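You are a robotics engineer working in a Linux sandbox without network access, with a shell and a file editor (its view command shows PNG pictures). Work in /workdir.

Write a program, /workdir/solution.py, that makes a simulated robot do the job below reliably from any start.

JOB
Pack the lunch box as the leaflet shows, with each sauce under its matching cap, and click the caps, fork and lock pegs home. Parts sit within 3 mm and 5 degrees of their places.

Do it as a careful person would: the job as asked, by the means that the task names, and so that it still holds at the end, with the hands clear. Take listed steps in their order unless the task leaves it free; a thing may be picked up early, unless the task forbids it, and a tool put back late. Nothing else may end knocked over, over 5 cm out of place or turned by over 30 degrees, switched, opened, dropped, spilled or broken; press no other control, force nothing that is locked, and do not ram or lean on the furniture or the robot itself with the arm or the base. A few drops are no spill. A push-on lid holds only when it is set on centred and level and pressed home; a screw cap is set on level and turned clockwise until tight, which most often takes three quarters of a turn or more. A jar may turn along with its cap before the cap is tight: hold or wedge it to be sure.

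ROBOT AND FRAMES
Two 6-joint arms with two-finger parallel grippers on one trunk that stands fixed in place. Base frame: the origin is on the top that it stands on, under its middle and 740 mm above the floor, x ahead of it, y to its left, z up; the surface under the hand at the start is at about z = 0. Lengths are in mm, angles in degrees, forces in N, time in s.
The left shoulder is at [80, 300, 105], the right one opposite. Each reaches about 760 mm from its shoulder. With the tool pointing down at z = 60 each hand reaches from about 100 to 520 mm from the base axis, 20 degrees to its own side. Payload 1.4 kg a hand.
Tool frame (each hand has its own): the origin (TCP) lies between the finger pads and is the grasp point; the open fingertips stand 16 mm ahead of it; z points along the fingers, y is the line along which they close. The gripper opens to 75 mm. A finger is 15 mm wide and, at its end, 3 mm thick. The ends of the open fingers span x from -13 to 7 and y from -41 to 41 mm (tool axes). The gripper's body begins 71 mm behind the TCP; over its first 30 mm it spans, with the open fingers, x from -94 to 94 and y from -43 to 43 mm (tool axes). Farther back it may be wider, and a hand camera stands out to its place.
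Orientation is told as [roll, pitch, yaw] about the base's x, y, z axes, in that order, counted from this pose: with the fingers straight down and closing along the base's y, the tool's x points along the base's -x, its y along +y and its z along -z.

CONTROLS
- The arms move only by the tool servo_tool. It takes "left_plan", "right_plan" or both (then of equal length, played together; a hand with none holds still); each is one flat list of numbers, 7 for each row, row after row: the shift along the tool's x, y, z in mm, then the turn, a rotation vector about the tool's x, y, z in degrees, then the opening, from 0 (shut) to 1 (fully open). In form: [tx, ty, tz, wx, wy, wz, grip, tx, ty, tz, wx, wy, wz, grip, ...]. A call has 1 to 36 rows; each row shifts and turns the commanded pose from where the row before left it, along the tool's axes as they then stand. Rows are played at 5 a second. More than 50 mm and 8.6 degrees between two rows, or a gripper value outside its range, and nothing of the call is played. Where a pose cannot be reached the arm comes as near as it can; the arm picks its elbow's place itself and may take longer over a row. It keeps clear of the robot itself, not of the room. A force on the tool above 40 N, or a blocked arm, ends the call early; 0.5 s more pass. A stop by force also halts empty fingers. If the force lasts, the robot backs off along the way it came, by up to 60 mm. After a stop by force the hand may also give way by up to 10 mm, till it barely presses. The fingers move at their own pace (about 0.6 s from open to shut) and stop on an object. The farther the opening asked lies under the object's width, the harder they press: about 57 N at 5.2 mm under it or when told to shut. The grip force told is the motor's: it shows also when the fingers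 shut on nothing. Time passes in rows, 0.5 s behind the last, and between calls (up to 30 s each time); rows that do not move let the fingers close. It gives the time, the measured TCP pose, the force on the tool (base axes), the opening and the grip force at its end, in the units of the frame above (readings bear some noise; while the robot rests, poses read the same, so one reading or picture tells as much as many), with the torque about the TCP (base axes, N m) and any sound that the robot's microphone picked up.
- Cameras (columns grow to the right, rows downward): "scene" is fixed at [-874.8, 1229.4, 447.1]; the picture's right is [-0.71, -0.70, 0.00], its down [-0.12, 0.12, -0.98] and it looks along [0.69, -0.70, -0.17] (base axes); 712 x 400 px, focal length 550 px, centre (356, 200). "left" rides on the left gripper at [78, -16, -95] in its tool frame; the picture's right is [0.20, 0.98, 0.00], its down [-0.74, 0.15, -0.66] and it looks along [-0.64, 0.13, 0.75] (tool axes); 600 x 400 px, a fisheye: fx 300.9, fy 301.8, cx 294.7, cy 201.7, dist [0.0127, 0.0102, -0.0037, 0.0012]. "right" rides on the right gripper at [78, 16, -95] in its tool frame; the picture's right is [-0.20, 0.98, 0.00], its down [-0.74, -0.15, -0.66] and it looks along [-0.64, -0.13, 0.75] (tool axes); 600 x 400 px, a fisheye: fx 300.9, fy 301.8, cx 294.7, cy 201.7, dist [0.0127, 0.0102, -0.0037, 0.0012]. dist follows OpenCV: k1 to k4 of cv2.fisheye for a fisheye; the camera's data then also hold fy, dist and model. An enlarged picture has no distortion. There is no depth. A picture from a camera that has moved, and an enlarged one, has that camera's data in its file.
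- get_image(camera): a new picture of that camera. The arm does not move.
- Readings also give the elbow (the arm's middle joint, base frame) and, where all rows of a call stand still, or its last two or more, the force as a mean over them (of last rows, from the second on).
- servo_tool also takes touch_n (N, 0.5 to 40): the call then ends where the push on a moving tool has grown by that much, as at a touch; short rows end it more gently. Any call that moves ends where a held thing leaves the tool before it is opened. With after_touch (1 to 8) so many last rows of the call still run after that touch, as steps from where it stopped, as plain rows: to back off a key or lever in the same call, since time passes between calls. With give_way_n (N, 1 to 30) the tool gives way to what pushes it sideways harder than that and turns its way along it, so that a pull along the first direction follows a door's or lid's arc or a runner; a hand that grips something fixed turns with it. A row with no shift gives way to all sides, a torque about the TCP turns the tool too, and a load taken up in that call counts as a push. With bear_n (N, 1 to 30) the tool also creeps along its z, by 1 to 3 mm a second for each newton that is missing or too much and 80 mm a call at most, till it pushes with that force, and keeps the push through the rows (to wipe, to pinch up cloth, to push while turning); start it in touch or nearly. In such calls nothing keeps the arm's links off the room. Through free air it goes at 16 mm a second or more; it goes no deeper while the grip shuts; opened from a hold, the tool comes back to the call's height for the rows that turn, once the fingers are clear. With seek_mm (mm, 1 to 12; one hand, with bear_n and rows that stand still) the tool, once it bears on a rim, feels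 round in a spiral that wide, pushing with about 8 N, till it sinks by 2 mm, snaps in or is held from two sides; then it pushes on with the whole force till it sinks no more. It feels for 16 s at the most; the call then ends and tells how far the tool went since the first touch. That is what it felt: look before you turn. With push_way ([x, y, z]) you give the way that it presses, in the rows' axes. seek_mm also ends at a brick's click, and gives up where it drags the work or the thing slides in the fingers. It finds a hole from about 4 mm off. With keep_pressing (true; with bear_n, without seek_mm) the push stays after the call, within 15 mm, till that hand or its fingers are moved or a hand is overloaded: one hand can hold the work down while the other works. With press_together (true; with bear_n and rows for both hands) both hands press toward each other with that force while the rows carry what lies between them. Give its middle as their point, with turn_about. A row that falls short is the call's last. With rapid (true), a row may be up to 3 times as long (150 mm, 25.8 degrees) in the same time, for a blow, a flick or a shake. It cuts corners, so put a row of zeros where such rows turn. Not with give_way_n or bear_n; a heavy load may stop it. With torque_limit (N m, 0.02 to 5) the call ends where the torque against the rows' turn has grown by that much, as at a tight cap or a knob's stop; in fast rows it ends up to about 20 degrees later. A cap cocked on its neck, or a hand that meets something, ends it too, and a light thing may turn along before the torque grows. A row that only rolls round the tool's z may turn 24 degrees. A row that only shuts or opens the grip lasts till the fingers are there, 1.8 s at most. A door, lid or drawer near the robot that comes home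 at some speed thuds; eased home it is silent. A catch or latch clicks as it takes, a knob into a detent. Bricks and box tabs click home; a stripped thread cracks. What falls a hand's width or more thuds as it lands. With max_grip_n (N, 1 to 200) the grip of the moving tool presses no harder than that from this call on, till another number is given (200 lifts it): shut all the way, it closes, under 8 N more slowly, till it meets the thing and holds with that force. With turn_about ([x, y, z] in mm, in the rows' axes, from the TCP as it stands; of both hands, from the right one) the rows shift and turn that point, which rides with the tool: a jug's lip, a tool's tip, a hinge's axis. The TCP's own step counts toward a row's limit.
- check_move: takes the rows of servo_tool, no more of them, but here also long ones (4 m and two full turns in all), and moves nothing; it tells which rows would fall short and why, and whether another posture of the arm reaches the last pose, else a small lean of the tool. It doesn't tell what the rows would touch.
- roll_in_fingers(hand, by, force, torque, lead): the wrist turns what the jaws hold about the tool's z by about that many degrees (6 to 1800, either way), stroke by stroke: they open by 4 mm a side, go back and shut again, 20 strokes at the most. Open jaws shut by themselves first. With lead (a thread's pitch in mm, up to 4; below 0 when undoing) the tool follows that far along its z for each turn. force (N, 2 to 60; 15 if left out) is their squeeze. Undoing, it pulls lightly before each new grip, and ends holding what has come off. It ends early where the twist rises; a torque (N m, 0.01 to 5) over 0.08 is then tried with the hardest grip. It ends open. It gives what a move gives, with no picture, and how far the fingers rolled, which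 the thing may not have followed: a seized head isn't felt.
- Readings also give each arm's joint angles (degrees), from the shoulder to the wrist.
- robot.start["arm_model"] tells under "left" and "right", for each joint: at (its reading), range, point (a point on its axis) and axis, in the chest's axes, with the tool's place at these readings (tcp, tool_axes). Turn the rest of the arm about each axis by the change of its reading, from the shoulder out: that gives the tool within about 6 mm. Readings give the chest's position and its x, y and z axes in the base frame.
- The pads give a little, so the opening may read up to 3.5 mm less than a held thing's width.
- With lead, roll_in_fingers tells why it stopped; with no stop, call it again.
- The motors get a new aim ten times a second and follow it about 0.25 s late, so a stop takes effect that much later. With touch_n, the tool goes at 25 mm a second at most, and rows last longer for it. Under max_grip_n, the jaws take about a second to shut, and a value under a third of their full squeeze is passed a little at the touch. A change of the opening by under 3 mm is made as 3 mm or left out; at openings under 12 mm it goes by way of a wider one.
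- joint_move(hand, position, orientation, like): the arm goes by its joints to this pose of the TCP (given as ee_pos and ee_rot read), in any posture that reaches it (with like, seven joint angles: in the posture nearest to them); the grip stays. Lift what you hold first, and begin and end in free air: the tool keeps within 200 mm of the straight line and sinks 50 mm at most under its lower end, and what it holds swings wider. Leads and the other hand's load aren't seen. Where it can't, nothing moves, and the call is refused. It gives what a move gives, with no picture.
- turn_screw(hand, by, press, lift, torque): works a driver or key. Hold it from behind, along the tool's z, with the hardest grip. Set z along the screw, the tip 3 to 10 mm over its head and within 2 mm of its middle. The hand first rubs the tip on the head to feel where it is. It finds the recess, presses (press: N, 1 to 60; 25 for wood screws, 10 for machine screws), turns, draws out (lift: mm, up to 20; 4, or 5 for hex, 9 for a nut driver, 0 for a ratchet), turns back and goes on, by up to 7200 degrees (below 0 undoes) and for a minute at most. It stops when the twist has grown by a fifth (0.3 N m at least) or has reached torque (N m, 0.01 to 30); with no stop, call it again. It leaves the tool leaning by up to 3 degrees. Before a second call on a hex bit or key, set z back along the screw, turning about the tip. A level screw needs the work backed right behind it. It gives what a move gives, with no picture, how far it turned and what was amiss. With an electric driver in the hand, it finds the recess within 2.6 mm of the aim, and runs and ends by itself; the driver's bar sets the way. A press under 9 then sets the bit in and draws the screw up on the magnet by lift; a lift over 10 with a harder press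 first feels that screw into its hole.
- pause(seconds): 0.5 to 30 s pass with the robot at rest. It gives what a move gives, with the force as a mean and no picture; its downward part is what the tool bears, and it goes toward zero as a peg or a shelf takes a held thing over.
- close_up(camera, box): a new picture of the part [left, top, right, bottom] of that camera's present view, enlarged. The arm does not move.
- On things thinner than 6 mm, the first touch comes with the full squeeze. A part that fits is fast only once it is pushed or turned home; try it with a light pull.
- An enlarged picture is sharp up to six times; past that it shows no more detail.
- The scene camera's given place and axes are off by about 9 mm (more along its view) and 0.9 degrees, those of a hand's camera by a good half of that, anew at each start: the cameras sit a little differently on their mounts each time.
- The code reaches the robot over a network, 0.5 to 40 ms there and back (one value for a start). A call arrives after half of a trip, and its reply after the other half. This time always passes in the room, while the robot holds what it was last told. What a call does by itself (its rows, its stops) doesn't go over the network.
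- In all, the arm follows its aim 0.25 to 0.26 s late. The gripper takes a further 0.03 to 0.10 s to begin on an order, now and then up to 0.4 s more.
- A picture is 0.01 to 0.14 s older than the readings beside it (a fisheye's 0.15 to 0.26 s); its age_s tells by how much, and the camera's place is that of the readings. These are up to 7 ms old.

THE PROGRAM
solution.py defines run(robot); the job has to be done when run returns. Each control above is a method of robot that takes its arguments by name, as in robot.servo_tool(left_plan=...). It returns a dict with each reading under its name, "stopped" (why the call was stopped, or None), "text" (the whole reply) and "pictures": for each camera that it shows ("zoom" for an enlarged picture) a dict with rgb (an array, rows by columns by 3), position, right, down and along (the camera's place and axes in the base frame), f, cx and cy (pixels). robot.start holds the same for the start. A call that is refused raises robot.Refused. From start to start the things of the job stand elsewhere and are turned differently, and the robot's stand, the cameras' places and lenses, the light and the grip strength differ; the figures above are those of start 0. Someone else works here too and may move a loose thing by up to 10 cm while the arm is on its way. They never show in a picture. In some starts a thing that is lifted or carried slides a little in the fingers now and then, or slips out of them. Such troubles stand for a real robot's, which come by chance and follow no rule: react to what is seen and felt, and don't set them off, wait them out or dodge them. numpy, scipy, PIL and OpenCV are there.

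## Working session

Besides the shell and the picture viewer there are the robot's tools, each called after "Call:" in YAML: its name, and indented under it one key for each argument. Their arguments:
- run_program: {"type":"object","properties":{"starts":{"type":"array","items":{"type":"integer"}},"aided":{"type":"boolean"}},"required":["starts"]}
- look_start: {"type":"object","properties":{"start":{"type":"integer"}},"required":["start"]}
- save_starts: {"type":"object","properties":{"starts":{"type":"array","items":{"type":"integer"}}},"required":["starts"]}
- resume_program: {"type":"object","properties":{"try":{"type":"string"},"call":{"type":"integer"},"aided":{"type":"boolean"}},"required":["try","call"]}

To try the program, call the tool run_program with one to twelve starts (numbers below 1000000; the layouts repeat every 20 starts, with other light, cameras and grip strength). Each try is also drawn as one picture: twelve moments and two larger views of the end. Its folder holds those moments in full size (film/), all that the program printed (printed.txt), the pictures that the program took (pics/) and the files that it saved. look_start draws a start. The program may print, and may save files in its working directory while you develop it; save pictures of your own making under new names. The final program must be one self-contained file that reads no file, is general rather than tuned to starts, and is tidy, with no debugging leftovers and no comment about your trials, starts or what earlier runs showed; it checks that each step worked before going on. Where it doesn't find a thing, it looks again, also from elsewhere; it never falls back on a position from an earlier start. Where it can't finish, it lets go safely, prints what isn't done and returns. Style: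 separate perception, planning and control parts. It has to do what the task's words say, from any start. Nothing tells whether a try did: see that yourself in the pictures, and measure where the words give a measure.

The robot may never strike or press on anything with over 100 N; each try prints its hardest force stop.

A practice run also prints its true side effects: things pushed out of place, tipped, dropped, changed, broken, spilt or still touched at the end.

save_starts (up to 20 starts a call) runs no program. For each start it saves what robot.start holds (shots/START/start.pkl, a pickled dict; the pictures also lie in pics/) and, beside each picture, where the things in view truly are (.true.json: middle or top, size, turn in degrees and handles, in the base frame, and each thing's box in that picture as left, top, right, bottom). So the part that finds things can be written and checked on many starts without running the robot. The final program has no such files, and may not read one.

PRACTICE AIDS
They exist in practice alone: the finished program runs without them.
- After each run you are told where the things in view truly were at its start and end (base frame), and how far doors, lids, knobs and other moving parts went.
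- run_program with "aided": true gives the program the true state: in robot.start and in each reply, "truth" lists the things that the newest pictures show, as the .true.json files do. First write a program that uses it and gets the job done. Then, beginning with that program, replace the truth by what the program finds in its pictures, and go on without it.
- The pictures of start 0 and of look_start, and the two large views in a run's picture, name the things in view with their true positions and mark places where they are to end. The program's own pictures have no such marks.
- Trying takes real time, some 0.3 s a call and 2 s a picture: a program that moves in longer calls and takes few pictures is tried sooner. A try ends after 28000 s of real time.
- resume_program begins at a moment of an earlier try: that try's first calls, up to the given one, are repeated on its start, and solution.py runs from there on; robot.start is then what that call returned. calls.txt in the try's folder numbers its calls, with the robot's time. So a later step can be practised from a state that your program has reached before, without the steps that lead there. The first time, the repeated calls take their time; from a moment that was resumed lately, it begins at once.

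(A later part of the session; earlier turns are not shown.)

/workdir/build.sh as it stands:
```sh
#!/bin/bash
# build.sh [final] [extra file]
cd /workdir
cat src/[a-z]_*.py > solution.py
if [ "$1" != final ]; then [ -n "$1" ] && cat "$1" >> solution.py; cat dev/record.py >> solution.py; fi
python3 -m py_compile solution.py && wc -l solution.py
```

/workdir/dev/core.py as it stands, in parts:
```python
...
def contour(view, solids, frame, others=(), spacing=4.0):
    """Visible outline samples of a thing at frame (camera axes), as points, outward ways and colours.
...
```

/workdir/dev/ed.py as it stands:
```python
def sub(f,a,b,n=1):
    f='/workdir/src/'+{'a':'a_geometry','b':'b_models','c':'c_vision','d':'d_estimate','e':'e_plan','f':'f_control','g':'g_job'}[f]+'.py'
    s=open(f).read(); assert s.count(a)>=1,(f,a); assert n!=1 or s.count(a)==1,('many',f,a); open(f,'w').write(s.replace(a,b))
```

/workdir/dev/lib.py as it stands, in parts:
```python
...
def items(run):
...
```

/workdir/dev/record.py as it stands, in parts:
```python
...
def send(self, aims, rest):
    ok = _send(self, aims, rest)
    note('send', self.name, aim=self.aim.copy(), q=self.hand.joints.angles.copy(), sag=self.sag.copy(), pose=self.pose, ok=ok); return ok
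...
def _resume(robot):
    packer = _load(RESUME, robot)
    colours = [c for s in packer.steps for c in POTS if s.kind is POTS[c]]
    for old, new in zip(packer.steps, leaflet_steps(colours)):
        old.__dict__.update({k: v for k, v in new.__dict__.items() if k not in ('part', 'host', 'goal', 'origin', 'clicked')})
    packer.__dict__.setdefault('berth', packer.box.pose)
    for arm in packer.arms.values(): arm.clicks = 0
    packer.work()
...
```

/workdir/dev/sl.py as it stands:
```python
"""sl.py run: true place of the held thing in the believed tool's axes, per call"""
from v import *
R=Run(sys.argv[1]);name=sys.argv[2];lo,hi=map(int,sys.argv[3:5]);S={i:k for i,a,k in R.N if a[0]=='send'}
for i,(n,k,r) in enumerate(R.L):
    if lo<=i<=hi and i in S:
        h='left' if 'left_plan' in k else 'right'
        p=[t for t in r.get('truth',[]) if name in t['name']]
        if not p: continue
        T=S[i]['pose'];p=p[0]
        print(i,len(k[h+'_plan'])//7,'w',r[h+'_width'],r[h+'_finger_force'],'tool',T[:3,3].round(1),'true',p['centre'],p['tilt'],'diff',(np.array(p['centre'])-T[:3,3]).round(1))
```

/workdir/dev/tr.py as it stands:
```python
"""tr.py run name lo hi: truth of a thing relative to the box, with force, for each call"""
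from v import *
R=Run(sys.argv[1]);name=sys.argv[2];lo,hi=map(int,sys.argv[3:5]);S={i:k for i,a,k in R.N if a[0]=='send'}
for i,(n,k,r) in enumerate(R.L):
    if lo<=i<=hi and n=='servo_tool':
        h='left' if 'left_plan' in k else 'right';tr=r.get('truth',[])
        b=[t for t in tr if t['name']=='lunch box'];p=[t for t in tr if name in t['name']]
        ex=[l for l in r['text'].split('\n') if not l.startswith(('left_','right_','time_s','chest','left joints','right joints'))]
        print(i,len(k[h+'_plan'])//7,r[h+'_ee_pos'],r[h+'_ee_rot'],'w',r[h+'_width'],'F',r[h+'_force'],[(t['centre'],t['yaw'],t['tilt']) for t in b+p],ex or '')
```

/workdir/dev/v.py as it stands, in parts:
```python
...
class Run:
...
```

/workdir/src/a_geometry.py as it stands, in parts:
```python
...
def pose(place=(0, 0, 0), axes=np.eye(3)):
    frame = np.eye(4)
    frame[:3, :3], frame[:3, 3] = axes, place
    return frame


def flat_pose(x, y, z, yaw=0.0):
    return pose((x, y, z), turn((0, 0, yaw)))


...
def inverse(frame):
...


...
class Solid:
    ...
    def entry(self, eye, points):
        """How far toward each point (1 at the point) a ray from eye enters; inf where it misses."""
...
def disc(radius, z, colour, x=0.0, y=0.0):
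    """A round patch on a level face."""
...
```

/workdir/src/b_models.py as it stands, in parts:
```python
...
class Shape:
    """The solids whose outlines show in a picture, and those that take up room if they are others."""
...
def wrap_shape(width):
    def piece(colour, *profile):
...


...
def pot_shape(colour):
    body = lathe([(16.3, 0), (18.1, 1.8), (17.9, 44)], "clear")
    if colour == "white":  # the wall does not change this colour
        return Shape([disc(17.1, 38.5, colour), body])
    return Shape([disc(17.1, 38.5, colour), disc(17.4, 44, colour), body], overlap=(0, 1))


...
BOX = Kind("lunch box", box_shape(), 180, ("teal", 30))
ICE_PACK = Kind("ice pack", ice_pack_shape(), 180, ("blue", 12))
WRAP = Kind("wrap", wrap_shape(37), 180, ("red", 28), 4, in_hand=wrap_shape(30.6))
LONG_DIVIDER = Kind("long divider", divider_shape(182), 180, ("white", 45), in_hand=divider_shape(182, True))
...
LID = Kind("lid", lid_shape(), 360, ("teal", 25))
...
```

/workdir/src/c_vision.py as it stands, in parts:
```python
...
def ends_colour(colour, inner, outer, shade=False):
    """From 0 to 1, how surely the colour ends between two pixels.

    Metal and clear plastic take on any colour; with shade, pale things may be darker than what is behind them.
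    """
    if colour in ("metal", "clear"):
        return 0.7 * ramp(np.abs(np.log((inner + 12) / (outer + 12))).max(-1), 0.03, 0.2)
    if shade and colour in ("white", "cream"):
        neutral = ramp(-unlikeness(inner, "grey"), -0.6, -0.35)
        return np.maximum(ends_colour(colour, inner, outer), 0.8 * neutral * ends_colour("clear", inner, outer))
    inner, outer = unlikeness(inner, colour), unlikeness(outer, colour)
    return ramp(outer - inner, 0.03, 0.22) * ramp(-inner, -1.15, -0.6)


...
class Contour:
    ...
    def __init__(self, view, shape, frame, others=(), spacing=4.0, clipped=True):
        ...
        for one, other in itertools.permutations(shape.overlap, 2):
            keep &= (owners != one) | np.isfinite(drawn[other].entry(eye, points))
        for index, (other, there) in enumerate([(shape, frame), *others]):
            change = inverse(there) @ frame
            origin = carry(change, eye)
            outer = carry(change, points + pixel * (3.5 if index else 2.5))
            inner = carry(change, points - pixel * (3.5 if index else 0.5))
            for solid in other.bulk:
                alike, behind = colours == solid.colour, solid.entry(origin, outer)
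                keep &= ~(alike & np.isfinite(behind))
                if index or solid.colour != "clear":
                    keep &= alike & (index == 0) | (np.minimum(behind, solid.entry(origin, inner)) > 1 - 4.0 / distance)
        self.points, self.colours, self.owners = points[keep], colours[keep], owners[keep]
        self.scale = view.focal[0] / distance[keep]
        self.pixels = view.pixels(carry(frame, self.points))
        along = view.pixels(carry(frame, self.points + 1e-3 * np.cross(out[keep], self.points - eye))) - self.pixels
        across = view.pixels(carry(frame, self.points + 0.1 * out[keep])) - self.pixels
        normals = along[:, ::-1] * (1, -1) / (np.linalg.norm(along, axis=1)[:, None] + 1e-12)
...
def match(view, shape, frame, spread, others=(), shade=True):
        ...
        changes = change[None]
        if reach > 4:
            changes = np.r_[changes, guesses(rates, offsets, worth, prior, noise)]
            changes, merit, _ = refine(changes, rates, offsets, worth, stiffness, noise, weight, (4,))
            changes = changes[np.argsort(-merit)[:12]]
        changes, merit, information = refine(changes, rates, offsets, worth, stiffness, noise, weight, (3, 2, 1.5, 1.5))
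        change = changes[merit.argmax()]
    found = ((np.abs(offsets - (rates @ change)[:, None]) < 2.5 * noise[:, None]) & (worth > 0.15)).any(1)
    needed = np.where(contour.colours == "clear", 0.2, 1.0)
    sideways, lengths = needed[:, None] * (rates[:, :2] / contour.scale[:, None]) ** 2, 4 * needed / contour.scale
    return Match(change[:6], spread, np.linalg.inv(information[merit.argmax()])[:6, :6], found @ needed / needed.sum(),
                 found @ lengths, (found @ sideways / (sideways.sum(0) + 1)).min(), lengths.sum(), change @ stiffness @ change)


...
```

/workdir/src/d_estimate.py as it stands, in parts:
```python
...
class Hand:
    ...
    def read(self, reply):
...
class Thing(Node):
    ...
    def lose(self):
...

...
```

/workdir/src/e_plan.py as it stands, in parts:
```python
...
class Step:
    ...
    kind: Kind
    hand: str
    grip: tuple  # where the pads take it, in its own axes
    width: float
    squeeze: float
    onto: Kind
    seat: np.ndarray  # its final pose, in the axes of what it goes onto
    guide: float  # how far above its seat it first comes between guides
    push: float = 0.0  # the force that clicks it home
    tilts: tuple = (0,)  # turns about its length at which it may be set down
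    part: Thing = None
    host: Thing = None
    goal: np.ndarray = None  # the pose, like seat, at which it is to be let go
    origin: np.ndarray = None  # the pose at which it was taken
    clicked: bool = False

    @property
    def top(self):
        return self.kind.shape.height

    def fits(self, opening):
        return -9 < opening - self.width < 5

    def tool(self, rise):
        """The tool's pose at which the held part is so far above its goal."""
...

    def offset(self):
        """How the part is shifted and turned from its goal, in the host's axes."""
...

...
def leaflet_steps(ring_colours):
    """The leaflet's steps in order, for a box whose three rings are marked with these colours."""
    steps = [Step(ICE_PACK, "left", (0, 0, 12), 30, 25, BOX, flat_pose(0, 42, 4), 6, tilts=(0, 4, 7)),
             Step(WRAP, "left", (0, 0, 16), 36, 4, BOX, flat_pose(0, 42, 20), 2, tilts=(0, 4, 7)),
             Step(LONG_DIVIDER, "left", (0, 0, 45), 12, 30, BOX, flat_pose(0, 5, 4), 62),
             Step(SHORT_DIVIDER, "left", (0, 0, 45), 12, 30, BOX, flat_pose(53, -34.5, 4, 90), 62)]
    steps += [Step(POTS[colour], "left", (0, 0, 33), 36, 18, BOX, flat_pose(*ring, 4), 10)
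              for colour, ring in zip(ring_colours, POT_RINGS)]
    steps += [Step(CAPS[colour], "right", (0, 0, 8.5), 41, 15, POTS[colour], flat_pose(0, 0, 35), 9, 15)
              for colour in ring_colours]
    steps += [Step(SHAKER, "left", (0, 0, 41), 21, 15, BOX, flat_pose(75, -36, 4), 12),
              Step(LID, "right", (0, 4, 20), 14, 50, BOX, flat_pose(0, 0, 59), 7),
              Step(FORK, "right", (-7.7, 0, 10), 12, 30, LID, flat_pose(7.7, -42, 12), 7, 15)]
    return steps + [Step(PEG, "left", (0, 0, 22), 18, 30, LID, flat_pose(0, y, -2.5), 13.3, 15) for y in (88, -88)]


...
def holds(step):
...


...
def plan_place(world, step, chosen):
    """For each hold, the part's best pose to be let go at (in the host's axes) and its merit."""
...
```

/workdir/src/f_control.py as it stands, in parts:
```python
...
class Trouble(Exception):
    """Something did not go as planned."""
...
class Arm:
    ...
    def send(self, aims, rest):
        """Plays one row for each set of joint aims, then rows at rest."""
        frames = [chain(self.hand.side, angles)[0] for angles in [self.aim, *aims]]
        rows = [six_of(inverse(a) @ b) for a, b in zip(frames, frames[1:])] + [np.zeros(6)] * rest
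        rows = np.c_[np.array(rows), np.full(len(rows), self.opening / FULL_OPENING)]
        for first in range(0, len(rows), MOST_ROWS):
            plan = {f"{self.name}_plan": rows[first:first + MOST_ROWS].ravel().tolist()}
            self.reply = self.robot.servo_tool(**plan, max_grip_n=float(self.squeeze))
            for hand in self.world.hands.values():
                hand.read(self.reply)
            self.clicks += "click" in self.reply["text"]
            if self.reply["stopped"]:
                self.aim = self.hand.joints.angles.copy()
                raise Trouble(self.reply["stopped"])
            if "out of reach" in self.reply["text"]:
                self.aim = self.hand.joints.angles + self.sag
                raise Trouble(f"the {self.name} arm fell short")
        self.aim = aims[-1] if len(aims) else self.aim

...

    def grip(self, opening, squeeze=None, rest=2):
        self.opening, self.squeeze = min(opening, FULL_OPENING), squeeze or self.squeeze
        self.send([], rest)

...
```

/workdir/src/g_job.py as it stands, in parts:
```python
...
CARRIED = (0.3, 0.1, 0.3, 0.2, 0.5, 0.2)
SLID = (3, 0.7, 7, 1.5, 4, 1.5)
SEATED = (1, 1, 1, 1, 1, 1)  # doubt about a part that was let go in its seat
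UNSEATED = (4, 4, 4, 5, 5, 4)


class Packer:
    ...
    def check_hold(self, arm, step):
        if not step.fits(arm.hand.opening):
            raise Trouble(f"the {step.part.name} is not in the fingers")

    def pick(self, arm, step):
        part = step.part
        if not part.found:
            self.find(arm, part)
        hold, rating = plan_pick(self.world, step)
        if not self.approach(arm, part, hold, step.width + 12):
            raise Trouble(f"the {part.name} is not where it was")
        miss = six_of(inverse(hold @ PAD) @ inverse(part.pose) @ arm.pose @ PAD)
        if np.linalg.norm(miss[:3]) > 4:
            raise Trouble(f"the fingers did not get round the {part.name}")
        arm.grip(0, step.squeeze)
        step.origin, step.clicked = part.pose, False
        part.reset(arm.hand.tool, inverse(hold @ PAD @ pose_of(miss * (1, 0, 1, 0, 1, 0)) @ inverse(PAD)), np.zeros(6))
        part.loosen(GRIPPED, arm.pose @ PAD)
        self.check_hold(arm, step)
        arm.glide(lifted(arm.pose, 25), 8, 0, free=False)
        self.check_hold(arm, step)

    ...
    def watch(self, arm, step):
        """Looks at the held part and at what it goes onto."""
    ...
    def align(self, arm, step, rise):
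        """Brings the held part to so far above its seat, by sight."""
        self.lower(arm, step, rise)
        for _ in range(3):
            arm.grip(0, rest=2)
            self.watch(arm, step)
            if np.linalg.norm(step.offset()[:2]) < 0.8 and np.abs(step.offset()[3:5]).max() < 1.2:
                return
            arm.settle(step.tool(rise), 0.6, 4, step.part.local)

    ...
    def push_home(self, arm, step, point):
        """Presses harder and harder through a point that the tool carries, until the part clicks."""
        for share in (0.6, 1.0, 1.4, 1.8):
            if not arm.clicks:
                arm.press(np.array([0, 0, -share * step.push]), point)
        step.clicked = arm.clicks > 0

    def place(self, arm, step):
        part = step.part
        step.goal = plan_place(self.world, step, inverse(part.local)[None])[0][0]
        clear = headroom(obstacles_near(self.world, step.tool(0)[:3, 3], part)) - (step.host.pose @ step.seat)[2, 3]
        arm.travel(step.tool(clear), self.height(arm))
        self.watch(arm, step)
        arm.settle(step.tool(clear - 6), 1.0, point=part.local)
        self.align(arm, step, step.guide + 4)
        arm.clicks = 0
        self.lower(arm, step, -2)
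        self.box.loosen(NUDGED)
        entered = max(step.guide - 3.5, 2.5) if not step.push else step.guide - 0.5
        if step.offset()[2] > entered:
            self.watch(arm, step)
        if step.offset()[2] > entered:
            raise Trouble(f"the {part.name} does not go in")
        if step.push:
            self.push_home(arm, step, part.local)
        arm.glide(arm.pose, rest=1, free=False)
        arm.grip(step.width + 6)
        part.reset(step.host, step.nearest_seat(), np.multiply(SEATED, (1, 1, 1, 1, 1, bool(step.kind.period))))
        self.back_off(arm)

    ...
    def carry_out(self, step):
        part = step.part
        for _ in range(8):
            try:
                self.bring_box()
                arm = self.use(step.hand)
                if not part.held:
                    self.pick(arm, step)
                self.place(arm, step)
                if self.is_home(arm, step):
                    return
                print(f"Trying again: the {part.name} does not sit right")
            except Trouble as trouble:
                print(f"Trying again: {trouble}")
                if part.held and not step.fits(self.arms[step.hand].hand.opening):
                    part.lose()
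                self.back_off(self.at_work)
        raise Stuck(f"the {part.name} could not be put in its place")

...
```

```bash
cd /workdir/dev && export OMP_NUM_THREADS=1 && head -24 ../runs/020_start1/printed.txt | cut -c1-150; python3 sl.py 020 "mayo" 305 321; python3 sl.py 020 "red pot cap" 333 354; python3 -c "
from v import *
R=Run('020');print(R.L[352][2]['text'][-200:]); print([k for k in R.L[352][2]])"
```

```text
missing [] box [369.5 52.4] -82
[0@40] drag left -> [252.4 18.5] -164
ice pack 0.92/253 yaw 91 lean 0 w 29.6 F 22.8
  see@75 0.97/143 1.00/338 1.00/338 chg [-0.5 0.0 -0.3 0.4 0.6 0.2] off [1.1 -0.9 72.9 -0.0 -0.1 0.8]
  see@89 0.97/147 0.99/127 0.99/127 chg [0.2 -0.0 -0.2 0.1 -0.2 -0.0] off [0.3 0.7 11.1 0.0 -0.2 -0.3]
  down@91 [-0.4 0.9 -0.4 -0.2 -0.1 0.0] F [0.2, 0.3, 0.8] 
  set@96 0.92/312 [0.7 -1.3 1.2]
[1@96] wrap 0.84/364 yaw 91 lean 1 w 29.2 F 5.8
  see@111 0.80/228 0.99/405 0.99/405 chg [1.0 0.2 0.4 0.6 -0.6 0.0] off [3.5 2.4 62.1 0.9 -1.3 0.5]
  see@121 0.75/215 0.99/172 0.99/172 chg [0.1 0.4 0.1 1.3 0.0 0.0] off [0.5 0.8 6.3 1.0 -0.0 -0.0]
  see@127 0.82/235 0.98/178 0.98/178 chg [0.1 0.4 -0.1 1.3 0.2 -0.1] off [0.0 -1.0 4.5 0.8 0.2 -0.1]
  see@133 0.82/235 0.99/196 0.99/196 chg [-0.0 0.4 0.0 1.4 0.1 -0.0] off [-0.2 -2.6 4.6 0.6 0.1 0.4]
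  down@138 [-0.2 0.4 0.6 -0.1 0.0 0.1] F [0.7, -0.7, 2.9] 
  set@143 0.83/362 [1.6 -1.4 1.2]
[2@143] long divider 0.85/481 yaw 90 lean 18 w 11.2 F 25.6
  see@156 0.95/190 1.00/505 1.00/505 chg [1.3 0.2 0.1 0.2 -0.6 0.1] off [-0.9 0.5 75.4 0.2 0.5 0.6]
  see@162 0.96/188 1.00/490 1.00/490 chg [0.5 0.0 -0.2 -0.0 -0.0 -0.0] off [0.1 -1.7 64.9 -0.4 -0.0 -0.2]
  see@167 0.97/194 1.00/501 1.00/501 chg [0.5 0.0 -0.2 -0.0 -0.1 -0.0] off [-0.6 0.2 66.1 -0.0 -0.1 0.1]
  down@175 [-0.8 -0.1 0.2 0.3 0.1 0.1] F [1.0, 0.0, 1.8] 
  set@180 0.96/493 [0.2 0.1 0.7]
[3@180] short divider 0.86/280 yaw -89 lean 6 w 11.2 F 26.6
  see@196 0.98/102 0.99/602 0.99/602 chg [-0.0 -0.7 0.3 -0.6 -0.9 -0.2] off [3.3 4.7 77.1 1.4 -0.9 -0.6]
  see@200 1.00/101 0.98/570 0.98/570 chg [-0.1 -0.0 0.1 -0.1 0.2 -0.1] off [1.3 0.1 65.4 -0.2 -0.2 -0.1]
  see@203 1.00/103 0.98/574 0.98/574 chg [-0.0 0.0 0.0 -0.0 0.0 -0.0] off [-0.1 0.1 64.9 -0.2 0.1 0.1]
305 3 w 35.0 15.4 tool [216.2  42.   90.6] true [227.0, 45.0, 72.0] 1 diff [ 10.8   3.  -18.6]
306 3 w 35.0 15.5 tool [216.9  43.7  84.2] true [228.0, 46.0, 66.0] 1 diff [ 11.1   2.3 -18.2]
307 3 w 35.0 16.3 tool [217.4  42.6  78.3] true [229.0, 45.0, 60.0] 1 diff [ 11.6   2.4 -18.3]
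308 6 w 35.0 15.6 tool [217.5  41.   67.7] true [229.0, 44.0, 49.0] 1 diff [ 11.5   3.  -18.7]
309 3 w 35.0 15.6 tool [217.9  40.6  60.6] true [230.0, 44.0, 42.0] 1 diff [ 12.1   3.4 -18.6]
310 2 w 35.0 15.9 tool [217.9  40.6  60.5] true [230.0, 44.0, 42.0] 1 diff [ 12.1   3.4 -18.5]
312 2 w 35.0 16.1 tool [217.   42.2  58.2] true [228.0, 45.0, 39.0] 1 diff [ 11.    2.8 -19.2]
313 2 w 35.0 16.0 tool [217.7  42.2  60.1] true [229.0, 44.0, 41.0] 1 diff [ 11.3   1.8 -19.1]
314 2 w 35.0 15.8 tool [217.8  41.8  60.5] true [229.0, 44.0, 42.0] 1 diff [ 11.2   2.2 -18.5]
315 2 w 35.0 15.7 tool [217.7  41.1  59.6] true [229.0, 44.0, 41.0] 1 diff [ 11.3   2.9 -18.6]
316 2 w 35.0 16.1 tool [217.7  41.   59.7] true [229.0, 44.0, 41.0] 1 diff [ 11.3   3.  -18.7]
318 4 w 35.0 15.8 tool [216.9  40.7  54.4] true [228.0, 43.0, 36.0] 1 diff [ 11.1   2.3 -18.4]
319 6 w 35.0 15.9 tool [219.   41.8  51.7] true [230.0, 44.0, 34.0] 6 diff [ 11.    2.2 -17.7]
320 2 w 35.0 15.7 tool [219.2  42.   52.2] true [230.0, 44.0, 34.0] 6 diff [ 10.8   2.  -18.2]
321 2 w 42.2 0.1 tool [219.3  41.9  52. ] true [231.0, 45.0, 26.0] 0 diff [ 11.7   3.1 -26. ]
333 2 w 52.7 0.1 tool [ 268.5 -387.6   41.2] true [278.0, -388.0, 10.0] 0 diff [  9.5  -0.4 -31.2]
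334 4 w 52.7 0.1 tool [ 268.8 -389.1   27.3] true [278.0, -388.0, 10.0] 0 diff [  9.2   1.1 -17.3]
335 3 w 52.7 0.1 tool [ 268.5 -387.6   22.6] true [278.0, -388.0, 10.0] 0 diff [  9.5  -0.4 -12.6]
336 2 w 40.5 14.4 tool [ 268.5 -386.8   22. ] true [278.0, -387.0, 10.0] 0 diff [  9.5  -0.2 -12. ]
337 6 w 40.5 13.9 tool [ 268.5 -386.9   47.3] true [278.0, -387.0, 35.0] 0 diff [  9.5  -0.1 -12.3]
339 21 w 40.5 13.8 tool [307.9  68.6 102.5] true [320.0, 69.0, 91.0] 1 diff [ 12.1   0.4 -11.5]
341 7 w 40.5 14.5 tool [306.5  67.9  88.6] true [319.0, 69.0, 77.0] 1 diff [ 12.5   1.1 -11.6]
342 2 w 40.5 14.1 tool [306.7  68.1  90.1] true [320.0, 69.0, 78.0] 1 diff [ 13.3   0.9 -12.1]
343 2 w 40.5 14.6 tool [307.   67.8  90.6] true [320.0, 69.0, 79.0] 0 diff [ 13.    1.2 -11.6]
344 3 w 40.5 13.9 tool [307.8  67.6  85.1] true [320.0, 69.0, 74.0] 0 diff [ 12.2   1.4 -11.1]
345 3 w 40.5 14.2 tool [307.3  67.   76.6] true [320.0, 68.0, 65.0] 0 diff [ 12.7   1.  -11.6]
346 3 w 40.5 13.5 tool [307.5  67.7  72.3] true [320.0, 69.0, 61.0] 0 diff [ 12.5   1.3 -11.3]
347 2 w 40.5 14.1 tool [307.5  67.7  72.2] true [320.0, 69.0, 61.0] 0 diff [ 12.5   1.3 -11.2]
349 3 w 40.5 14.2 tool [307.1  67.7  63.3] true [320.0, 69.0, 53.0] 0 diff [ 12.9   1.3 -10.3]
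350 3 w 40.5 14.4 tool [307.3  67.6  57.7] true [320.0, 69.0, 47.0] 0 diff [ 12.7   1.4 -10.7]
351 9 w 40.5 14.4 tool [307.   66.8  55.2] true [320.0, 69.0, 47.0] 0 diff [13.   2.2 -8.2]
352 9 w 40.5 14.1 tool [306.3  65.4  46.8] true [320.0, 68.0, 46.0] 0 diff [13.7  2.6 -0.8]
353 9 w 40.5 14.1 tool [305.1  64.5  42.1] true [319.0, 68.0, 46.0] 1 diff [13.9  3.5  3.9]
354 9 w 39.4 8.7 tool [297.7  61.   29.8] true [319.0, 68.0, 47.0] 2 diff [21.3  7.  17.2]
3.9, -149.0, 312.0]
right joints allow a turn about the tool's z of: [70.0, -170.0]
chest position: [0.1, 0.0, 105.0]
chest axes: [[1.0, 0.0, 0.0001], [0.0, 1.0, 0.0], [-0.0001, 0.0, 1.0]]
heard: snap
['stopped', 'text', 'time_s', 'left_ee_pos', 'left_ee_rot', 'left_force', 'left_mean force', 'left_wrist_torque', 'left_width', 'left_finger_force', 'left_joint angles', 'left_elbow', 'right_ee_pos', 'right_ee_rot', 'right_force', 'right_mean force', 'right_wrist_torque', 'right_width', 'right_finger_force', 'right_joint angles', 'right_elbow', "right joints allow a turn about the tool's z of", 'chest position', 'chest axes', 'heard', 'truth', 'pictures']
```

```bash
cd /workdir/dev && export OMP_NUM_THREADS=1 && python3 -c "
from v import *
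R=Run('020');print([(r['left_width'],r['left_finger_force']) for n,k,r in R.L[104:140] if n=='servo_tool'][:22])"; python3 z0.py 020 mayo h=80 s=2 $(python3 v.py 020 | grep mayo | awk '$1>284{print $1}') n=mustard 263 274
```

```text
[(47.6, 0.0), (47.6, 0.2), (47.6, 0.1), (30.3, 10.7), (29.2, 5.8), (29.2, 6.2), (29.2, 5.8), (29.2, 6.0), (29.2, 5.9), (29.2, 6.2), (29.2, 6.3), (29.2, 5.9), (29.2, 6.2), (29.2, 5.7), (29.2, 5.9), (29.2, 5.5), (29.2, 6.2), (29.2, 6.0), (29.2, 5.9), (29.2, 5.9), (29.2, 6.5), (29.2, 6.2)]
288 mayo 0.84 -> 0.84 len 104 [ 0.8 -0.5 -0.4 -0.2  0.1  0. ]
290 mayo 0.68 -> 0.68 len 83 [ 0.8 -0.5 -0.4 -0.   0.1  0. ]
300 mayo 0.82 -> 0.82 len 78 [ 1.9 -0.5  1.  -0.8 -0.1 -0.2]
311 mayo 0.77 -> 0.77 len 67 [-0.2  0.4  0.1  0.4  0.1 -0.1]
317 mayo 0.88 -> 0.88 len 74 [-0.3  0.1  0.1  0.1  0.3 -0. ]
324 mayo 0.89 -> 0.89 len 75 [ 0.7 -0.1 -0.5 -0.3  0.3 -0. ]
263 mustard 0.66 -> 0.66 len 73 [-0.6  0.   1.4 -0.2  1.  -0.1]
274 mustard 0.59 -> 0.59 len 64 [ 0.1  0.   0.2  0.3 -0.1  0. ]
```

View /workdir/pics/m.png

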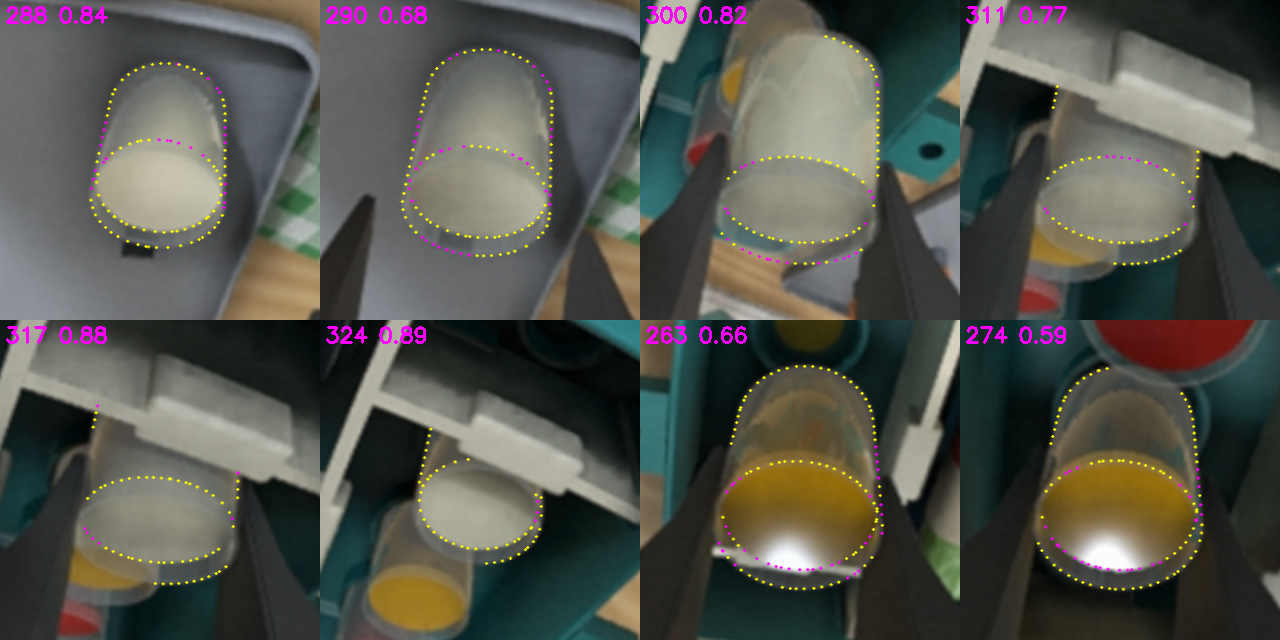

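```bash
cd /workdir/dev && export OMP_NUM_THREADS=1 && python3 - <<'E'
from v import *
R=Run('020');last=None
for i,(n,k,r) in enumerate(R.L):
    t=[(t['size'],{a:b for a,b in t.items() if a not in('name','centre','size','yaw','tilt','foot_top_z')}) for t in r.get('truth',[]) if 'wrap' in t['name']]
    if t and t!=last: print(i,t)
    last=t or last
print([(i,r.get('heard')) for i,(n,k,r) in enumerate(R.L) if r.get('heard')])
print([(i,len(k['left_plan'])//7,r['time_s'],r['left_width'],r['left_finger_force']) for i,(n,k,r) in enumerate(R.L) if 105<=i<=108])
E
python3 z0.py 020 wrap h=110 s=2 c=4 $(python3 v.py 020 | grep wrap | awk '$1>96{print $1}' | sed -n '2p;3p;5p;7p')
```

```text
0 [([140.0, 36.0, 32.0], {})]
[(352, 'snap')]
[(105, 4, 234.8, 47.6, 0.2), (106, 3, 235.9, 47.6, 0.1), (107, 2, 237.6, 30.3, 10.7), (108, 6, 239.4, 29.2, 5.8)]
101 wrap 0.84 -> 0.84 len 364 [-0.1  0.   0.5  0.2 -0.  -0. ]
111 wrap 0.80 -> 0.80 len 228 [ 1.   0.2  0.4  0.6 -0.6  0. ]
127 wrap 0.82 -> 0.82 len 235 [ 0.1  0.4 -0.1  1.3  0.2 -0.1]
143 wrap 0.83 -> 0.83 len 362 [ 1.9 -0.3 -1.7  0.1 -1.3  0. ]
```

View /workdir/pics/m.png

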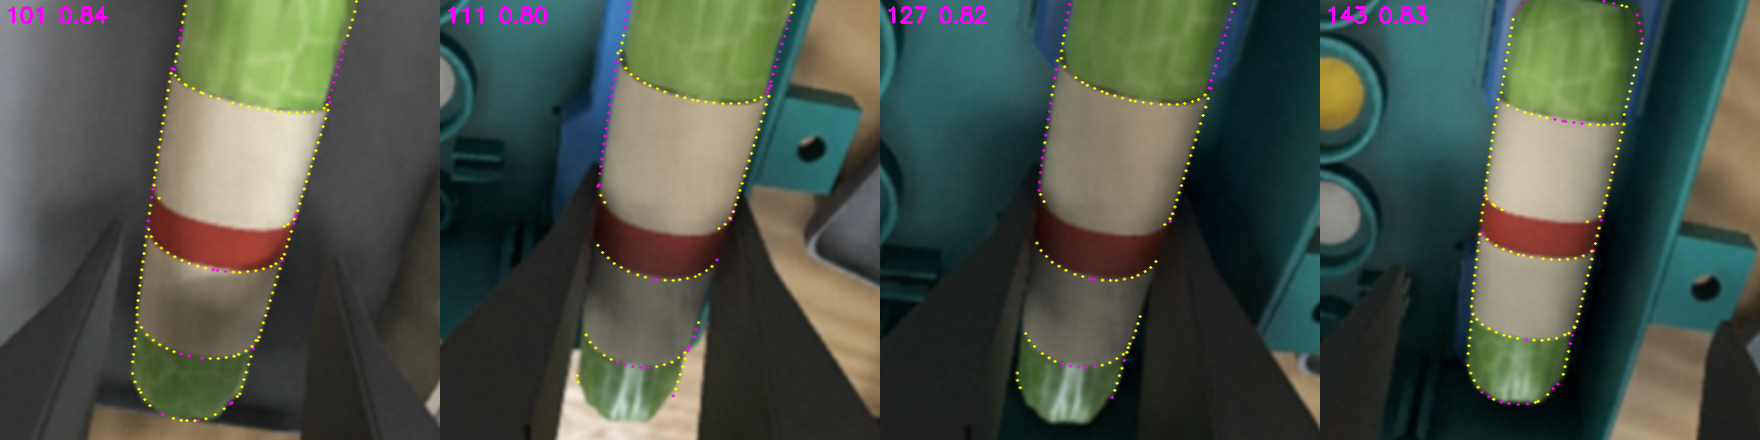

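```bash
cd /workdir/dev && export OMP_NUM_THREADS=1 && python3 - <<'E'
from ed import sub
sub('c','''    if colour in ("metal", "clear"):''','''    if colour in ("metal", "clear", "rim"):''')
sub('c','''                alike, behind = colours == solid.colour, solid.entry(origin, outer)
''','''                alike = (colours == solid.colour) & (index == 0 or solid.colour != "clear")
                behind = solid.entry(origin, outer)
''')
sub('c','''needed = np.where(contour.colours == "clear", 0.2, 1.0)''','''needed = np.where(np.isin(contour.colours, ("clear", "rim")), 0.25, 1.0)''')
sub('b','''        return Shape([disc(17.1, 38.5, colour), body])''','''        return Shape([disc(17.1, 38.5, colour), disc(17.6, 44, "rim"), body])''')
sub('b','in_hand=wrap_shape(30.6)','in_hand=wrap_shape(32)')
sub('f','''self.clicks += "click" in self.reply["text"]''','''self.clicks += any(sound in str(self.reply.get("heard")) for sound in ("click", "snap"))''')
sub('f','''    def grip(self, opening, squeeze=None, rest=2):''','''    def holds(self):
        return self.reply[f"{self.name}_finger_force"] > 1.2

    def grip(self, opening, squeeze=None, rest=2):''')
sub('e','''    push: float = 0.0  # the force that clicks it home
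''','''    push: float = 0.0  # the force that clicks it home
    proud: float = 3.5  # how far above its seat it may come to rest before it is let go or pushed
    shut: float = 0.0  # the opening asked to hold it; a soft thing is squeezed no further
''')
sub('e','''36, 4, BOX, flat_pose(0, 42, 20), 2, tilts=(0, 4, 7))''','''36, 5, BOX, flat_pose(0, 42, 20), 2, shut=31.3, tilts=(0, 4, 7))''')
sub('e','''flat_pose(0, 5, 4), 62)''','''flat_pose(0, 5, 4), 62, proud=20)''')
sub('e','''flat_pose(53, -34.5, 4, 90), 62)''','''flat_pose(53, -34.5, 4, 90), 62, proud=20)''')
sub('e','''flat_pose(0, 0, 35), 9, 15)''','''flat_pose(0, 0, 36), 8, 15, 4.5)''')
sub('e','''12, 30, LID, flat_pose(7.7, -42, 12), 7, 15)]''','''12, 50, LID, flat_pose(7.7, -42, 12), 7, 15, 8)]''')
sub('e','''18, 30, LID, flat_pose(0, y, -2.5), 13.3, 15)''','''18, 50, LID, flat_pose(0, y, -2.5), 13.3, 15, 11)''')
sub('g','SLID = (3, 0.7, 7, 1.5, 4, 1.5)','SLID = (3, 0.3, 7, 0.3, 4, 0.3)')
sub('g','''        if not step.fits(arm.hand.opening):
            raise Trouble(f"the {step.part.name} is not in the fingers")''','''        if not (step.fits(arm.hand.opening) and arm.holds()):
            step.part.lose()
            raise Trouble(f"the {step.part.name} is not in the fingers")''')
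sub('g','''        arm.grip(0, step.squeeze)
''','''        if step.shut:
            arm.grip(step.width + 2, step.squeeze)
        arm.grip(step.shut, step.squeeze)
''')
sub('g','''            arm.grip(0, rest=2)
''','''            arm.send([], 2)
''')
sub('g','''        for share in (0.6, 1.0, 1.4, 1.8):
            if not arm.clicks:
                arm.press''','''        lowest = arm.pose[2, 3] - step.proud - 3
        for share in (0.6, 0.9, 1.2, 1.5, 1.9):
            if not arm.clicks and arm.pose[2, 3] > lowest:
                arm.press''')
sub('g','''        entered = max(step.guide - 3.5, 2.5) if not step.push else step.guide - 0.5
        if step.offset()[2] > entered:
            self.watch(arm, step)
        if step.offset()[2] > entered:
            raise Trouble(f"the {part.name} does not go in")
        if step.push:
''','''        if step.offset()[2] > step.proud:
            self.watch(arm, step)
        if step.offset()[2] > step.proud:
            step.misses += 1
            raise Trouble(f"the {part.name} does not go in")
        if step.push and step.squeeze > 2 * step.push:
''')
sub('g','''        step.goal = plan_place(self.world, step, inverse(part.local)[None])[0][0]
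''','''        step.goal = plan_place(self.world, step, inverse(part.local)[None])[0][0]
        beside = (inverse(step.host.pose) @ step.tool(0))[:2, :2] @ PROBES[step.misses % len(PROBES)]
        step.goal = pose((*beside, 0)) @ step.goal
''')
sub('g','''UNSEATED = (4, 4, 4, 5, 5, 4)
''','''UNSEATED = (4, 4, 4, 5, 5, 4)
PROBES = [(0, 0), (0, 0), (2, 0), (-2, 0), (0, 1.5), (0, -1.5)]  # where to aim, in the tool's axes, after each miss
''')
sub('e','''    clicked: bool = False
''','''    misses: int = 0
    clicked: bool = False
''')
sub('g','''                if part.held and not step.fits(self.arms[step.hand].hand.opening):
                    part.lose()
''','''                if part.held and "left the tool" in str(trouble):
                    part.lose()
''')
s=open('record.py').read()
s=s.replace("'origin', 'clicked')","'origin', 'clicked', 'misses')")
open('record.py','w').write(s)
E
python3 z0.py 020 mayo h=80 s=2 288 290 300 311 r=019 38 40 44 50;  cd .. && printf "VERBOSE=2\nRESUME='/workdir/runs/020_start1/ck7.pkl'\n" > dev/r.py && ./build.sh dev/r.py
```

```text
288 mayo 0.84 -> 0.83 len 131 [ 0.8 -0.5 -0.3 -0.2 -0.   0. ]
290 mayo 0.68 -> 0.66 len 102 [ 0.7 -0.5 -0.2  0.   0.1 -0. ]
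300 mayo 0.82 -> 0.72 len 94 [ 2.2 -0.3  0.9 -0.6 -0.2 -0.1]
311 mayo 0.77 -> 0.71 len 82 [-0.1  0.5  0.1  0.4 -0.  -0. ]
38 mayo 0.78 -> 0.74 len 113 [-0.1  1.6 -0.2 -0.4 -0.   0. ]
40 mayo 0.15 -> 0.36 len 56 [ 0.5 -0.8  0.5  0.2  0.   0. ]
44 mayo 0.54 -> 0.68 len 105 [ 0.5  0.6  0.1 -0.3  0.3 -0. ]
50 mayo 0.14 -> 0.59 len 90 [ 0.7  0.6 -0.  -0.1  0.2 -0. ]
1831 solution.py
```

Call:
resume_program:
  try: "020_start1"
  call: 324
  aided: true

```text
start 1: the program ran to its end; ended at 668 s after 62 calls; force stops 0; side effects: lunch ketchup cap is still touched; picture: runs/021_start1/film.png
truly, at the start (base frame, mm): lunch box middle [381.0, 51.0, 33.0], turned -82.0 degrees; ice pack middle [417.0, 387.0, 12.0], turned -90.0 degrees; rolled lettuce wrap middle [347.0, 387.0, 20.0], turned -90.0 degrees; long divider middle [287.0, 375.0, 31.0], turned -90.0 degrees; short divider middle [287.0, 240.0, 30.0], turned -90.0 degrees; ketchup pot middle [232.0, 370.0, 26.0], turned -90.0 degrees; mustard pot middle [232.0, 300.0, 26.0], turned -90.0 degrees; mayo pot middle [232.0, 440.0, 27.0], turned -90.0 degrees; mini shaker middle [230.0, 230.0, 29.0], turned -90.0 degrees; lunch box lid middle [354.0, -250.0, 20.0], turned -96.0 degrees; red pot cap middle [278.0, -388.0, 10.0], turned -96.0 degrees; yellow pot cap middle [413.0, -402.0, 10.0], turned -96.0 degrees; white pot cap middle [345.0, -395.0, 10.0], turned -96.0 degrees; lunch fork middle [231.0, -228.0, 17.0], turned -96.0 degrees; lock peg middle [417.0, 240.0, 19.0], turned -90.0 degrees; lock peg middle [352.0, 240.0, 19.0], turned -90.0 degrees
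truly, at the end (base frame, mm): lunch box middle [264.0, 17.0, 33.0], turned -165.0 degrees; ice pack middle [275.0, -24.0, 12.0], turned 15.0 degrees; rolled lettuce wrap middle [275.0, -23.0, 36.0], turned 15.0 degrees; long divider middle [264.0, 12.0, 30.0], turned -165.0 degrees; short divider middle [204.0, 36.0, 30.0], turned -75.0 degrees; ketchup pot middle [320.0, 69.0, 26.0], turned 76.0 degrees; mustard pot middle [276.0, 57.0, 26.0], turned 60.0 degrees; mayo pot middle [231.0, 45.0, 26.0], turned -56.0 degrees; mini shaker middle [230.0, 230.0, 29.0], turned -90.0 degrees; lunch box lid middle [354.0, -250.0, 20.0], turned -96.0 degrees; red pot cap middle [320.0, 69.0, 47.0], turned -51.0 degrees; yellow pot cap middle [413.0, -402.0, 10.0], turned -96.0 degrees; lunch fork middle [231.0, -228.0, 17.0], turned -96.0 degrees; lock peg middle [417.0, 240.0, 19.0], turned -90.0 degrees; lock peg middle [352.0, 240.0, 19.0], turned -90.0 degrees; first lunch tray middle [325.0, 335.0, 10.0], turned -90.0 degrees
[7@0] red cap 0.92/118 yaw -30 lean 14 w 40.5 F 13.8
  see@18 0.98/103 0.99/330 0.98/94 chg [0.5 -0.2 1.8 0.3 0.8 -0.0] off [0.2 -0.7 44.2 0.3 -0.5 0.2]
  see@26 0.95/100 0.99/305 0.97/27 chg [-0.1 0.0 0.0 -0.1 0.1 -0.0] off [-0.0 -1.0 13.9 0.2 -0.0 0.1]
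  see@32 0.98/103 0.99/309 0.91/10 chg [-0.0 0.0 0.0 -0.2 -0.1 0.1] off [0.7 0.4 11.2 -0.1 0.2 -0.0]
  see@38 0.97/102 0.99/300 0.94/23 chg [-0.0 -0.0 0.0 0.0 0.1 0.1] off [-1.4 -0.2 12.2 0.1 -0.2 -0.0]
  down@44 [0.0 -0.3 -0.2 -0.1 0.1 -0.1] F [1.0, 1.2, 3.6] 
  set@49 0.91/118 [0.6 -0.8 1.7]
  press@58 9 z 66.5 F [0.1, 0.2, 9.1] 
  press@59 14 z 65.1 F [-0.4, 0.3, 14.5] 
  press@60 18 z 64.1 F [-0.3, -0.3, 18.7] 
  press@61 22 z 61.6 F [-0.6, 0.0, 24.0] 
^^^^^^^^^^^^^^^^^^^^^^^^^^^^^^^^^^^
  File "solution.py", line 1758, in call
    r = getattr(self._r, name)(**kw); self._log(name, kw, r); return r
    return self._answer()
           ~~~~~~~~~~~~^^
Refused: row 1 steps farther than a row can; nothing moved
```

```bash
cd /workdir/dev && export OMP_NUM_THREADS=1 && python3 tr.py 021 "red pot cap" 42 62 | cut -c1-230; python3 v.py 021 49 52 54 s=1
```

```text
42 2 [311.4, 78.8, 76.1] [3.6, -14.6, 11.1] w 40.5 F [0.1, -0.6, -0.2] [([264.0, 17.0, 33.0], -165.0, 0), ([319.0, 69.0, 58.0], -51.0, 0)] 
43 3 [312.8, 79.2, 70.7] [3.8, -14.8, 11.0] w 40.5 F [0.2, 1.5, 0.5] [([264.0, 17.0, 33.0], -165.0, 0), ([320.0, 70.0, 53.0], -51.0, 0)] 
44 3 [313.2, 79.0, 64.9] [3.8, -14.8, 10.9] w 40.5 F [1.0, 1.2, 3.6] [([264.0, 17.0, 33.0], -165.0, 0), ([320.0, 70.0, 47.0], -51.0, 0)] 
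45 2 [313.1, 79.1, 65.0] [3.8, -14.8, 10.9] w 40.5 F [0.3, 0.8, 2.9] [([264.0, 17.0, 33.0], -165.0, 0), ([320.0, 70.0, 47.0], -51.0, 0)] 
46 2 [313.0, 78.8, 64.9] [3.8, -14.7, 10.9] w 47.3 F [-0.2, 0.2, -0.2] [([264.0, 17.0, 33.0], -165.0, 0), ([320.0, 70.0, 47.0], -51.0, 0)] ['heard: snap']
47 7 [314.7, 79.2, 105.3] [4.2, -15.2, 10.8] w 47.3 F [-0.6, -1.5, 0.4] [([264.0, 17.0, 33.0], -165.0, 0), ([320.0, 70.0, 47.0], -51.0, 0)] 
48 5 [315.9, 80.5, 117.3] [4.7, -15.6, 10.7] w 75.1 F [-0.4, -0.8, -0.6] [([264.0, 17.0, 33.0], -165.0, 0), ([320.0, 70.0, 47.0], -51.0, 0)] 
50 36 [310.0, 74.2, 117.9] [-4.5, 6.8, 161.7] w 75.1 F [0.2, 1.6, -0.9] [([264.0, 17.0, 33.0], -165.0, 0), ([320.0, 70.0, 47.0], -51.0, 0)] 
52 8 [309.6, 77.2, 99.5] [-5.4, 7.1, 162.0] w 42.2 F [-1.0, 1.4, -0.6] [([264.0, 17.0, 33.0], -165.0, 0), ([320.0, 70.0, 47.0], -51.0, 0)] 
54 3 [309.0, 77.9, 96.2] [-5.3, 7.0, 162.9] w 0.3 F [1.5, 2.5, 1.3] [([264.0, 17.0, 33.0], -165.0, 0), ([320.0, 70.0, 47.0], -51.0, 0)] 
55 2 [309.0, 76.1, 95.4] [-5.0, 7.0, 162.6] w 0.3 F [-0.1, -0.2, -0.2] [([264.0, 17.0, 33.0], -165.0, 0), ([320.0, 70.0, 47.0], -51.0, 0)] 
56 4 [310.5, 78.1, 80.1] [-5.4, 7.1, 162.5] w 0.3 F [0.5, -0.5, 0.6] [([264.0, 17.0, 33.0], -165.0, 0), ([320.0, 70.0, 47.0], -51.0, 0)] 
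57 3 [309.8, 77.9, 76.5] [-5.3, 7.1, 162.6] w 0.3 F [-0.8, 1.8, 4.0] [([264.0, 17.0, 33.0], -165.0, 0), ([320.0, 70.0, 47.0], -51.0, 0)] 
58 9 [307.6, 77.5, 73.8] [-4.9, 6.4, 162.6] w 0.3 F [0.1, 0.2, 9.1] [([264.0, 17.0, 33.0], -165.0, 0), ([320.0, 69.0, 47.0], -51.0, 0)] 
59 9 [306.7, 76.9, 72.4] [-4.7, 6.2, 162.7] w 0.3 F [-0.4, 0.3, 14.5] [([264.0, 17.0, 33.0], -165.0, 0), ([320.0, 69.0, 47.0], -51.0, 1)] 
60 9 [306.1, 76.7, 71.3] [-4.6, 6.0, 162.7] w 0.3 F [-0.3, -0.3, 18.7] [([264.0, 17.0, 33.0], -165.0, 0), ([320.0, 69.0, 47.0], -51.0, 1)] 
61 9 [304.8, 75.3, 68.8] [-4.4, 5.8, 162.7] w 0.3 F [-0.6, 0.0, 24.0] [([264.0, 17.0, 33.0], -165.0, 0), ([320.0, 69.0, 47.0], -51.0, 1)] Traceback (most recent call last):
  File "/workdir/dev/v.py", line 42, in <module>
    sheet([R.draw(int(i),sc) for i in a],min(cols,len(a)))
           ~~~~~~^^^^^^^^^^^
  File "/workdir/dev/v.py", line 22, in draw
    v=s.view(i);sets=[];best={}
  File "/workdir/dev/v.py", line 17, in view
    p=dict(list(s.L[i][2]['pictures'].values())[0]);p['rgb']=np.array(Image.open(s.files[i]).convert('RGB'))
           ~~~~~~~~~~~~~~~~~~~~~~~~~~~~~~~~~~~~^^^
IndexError: list index out of range
```

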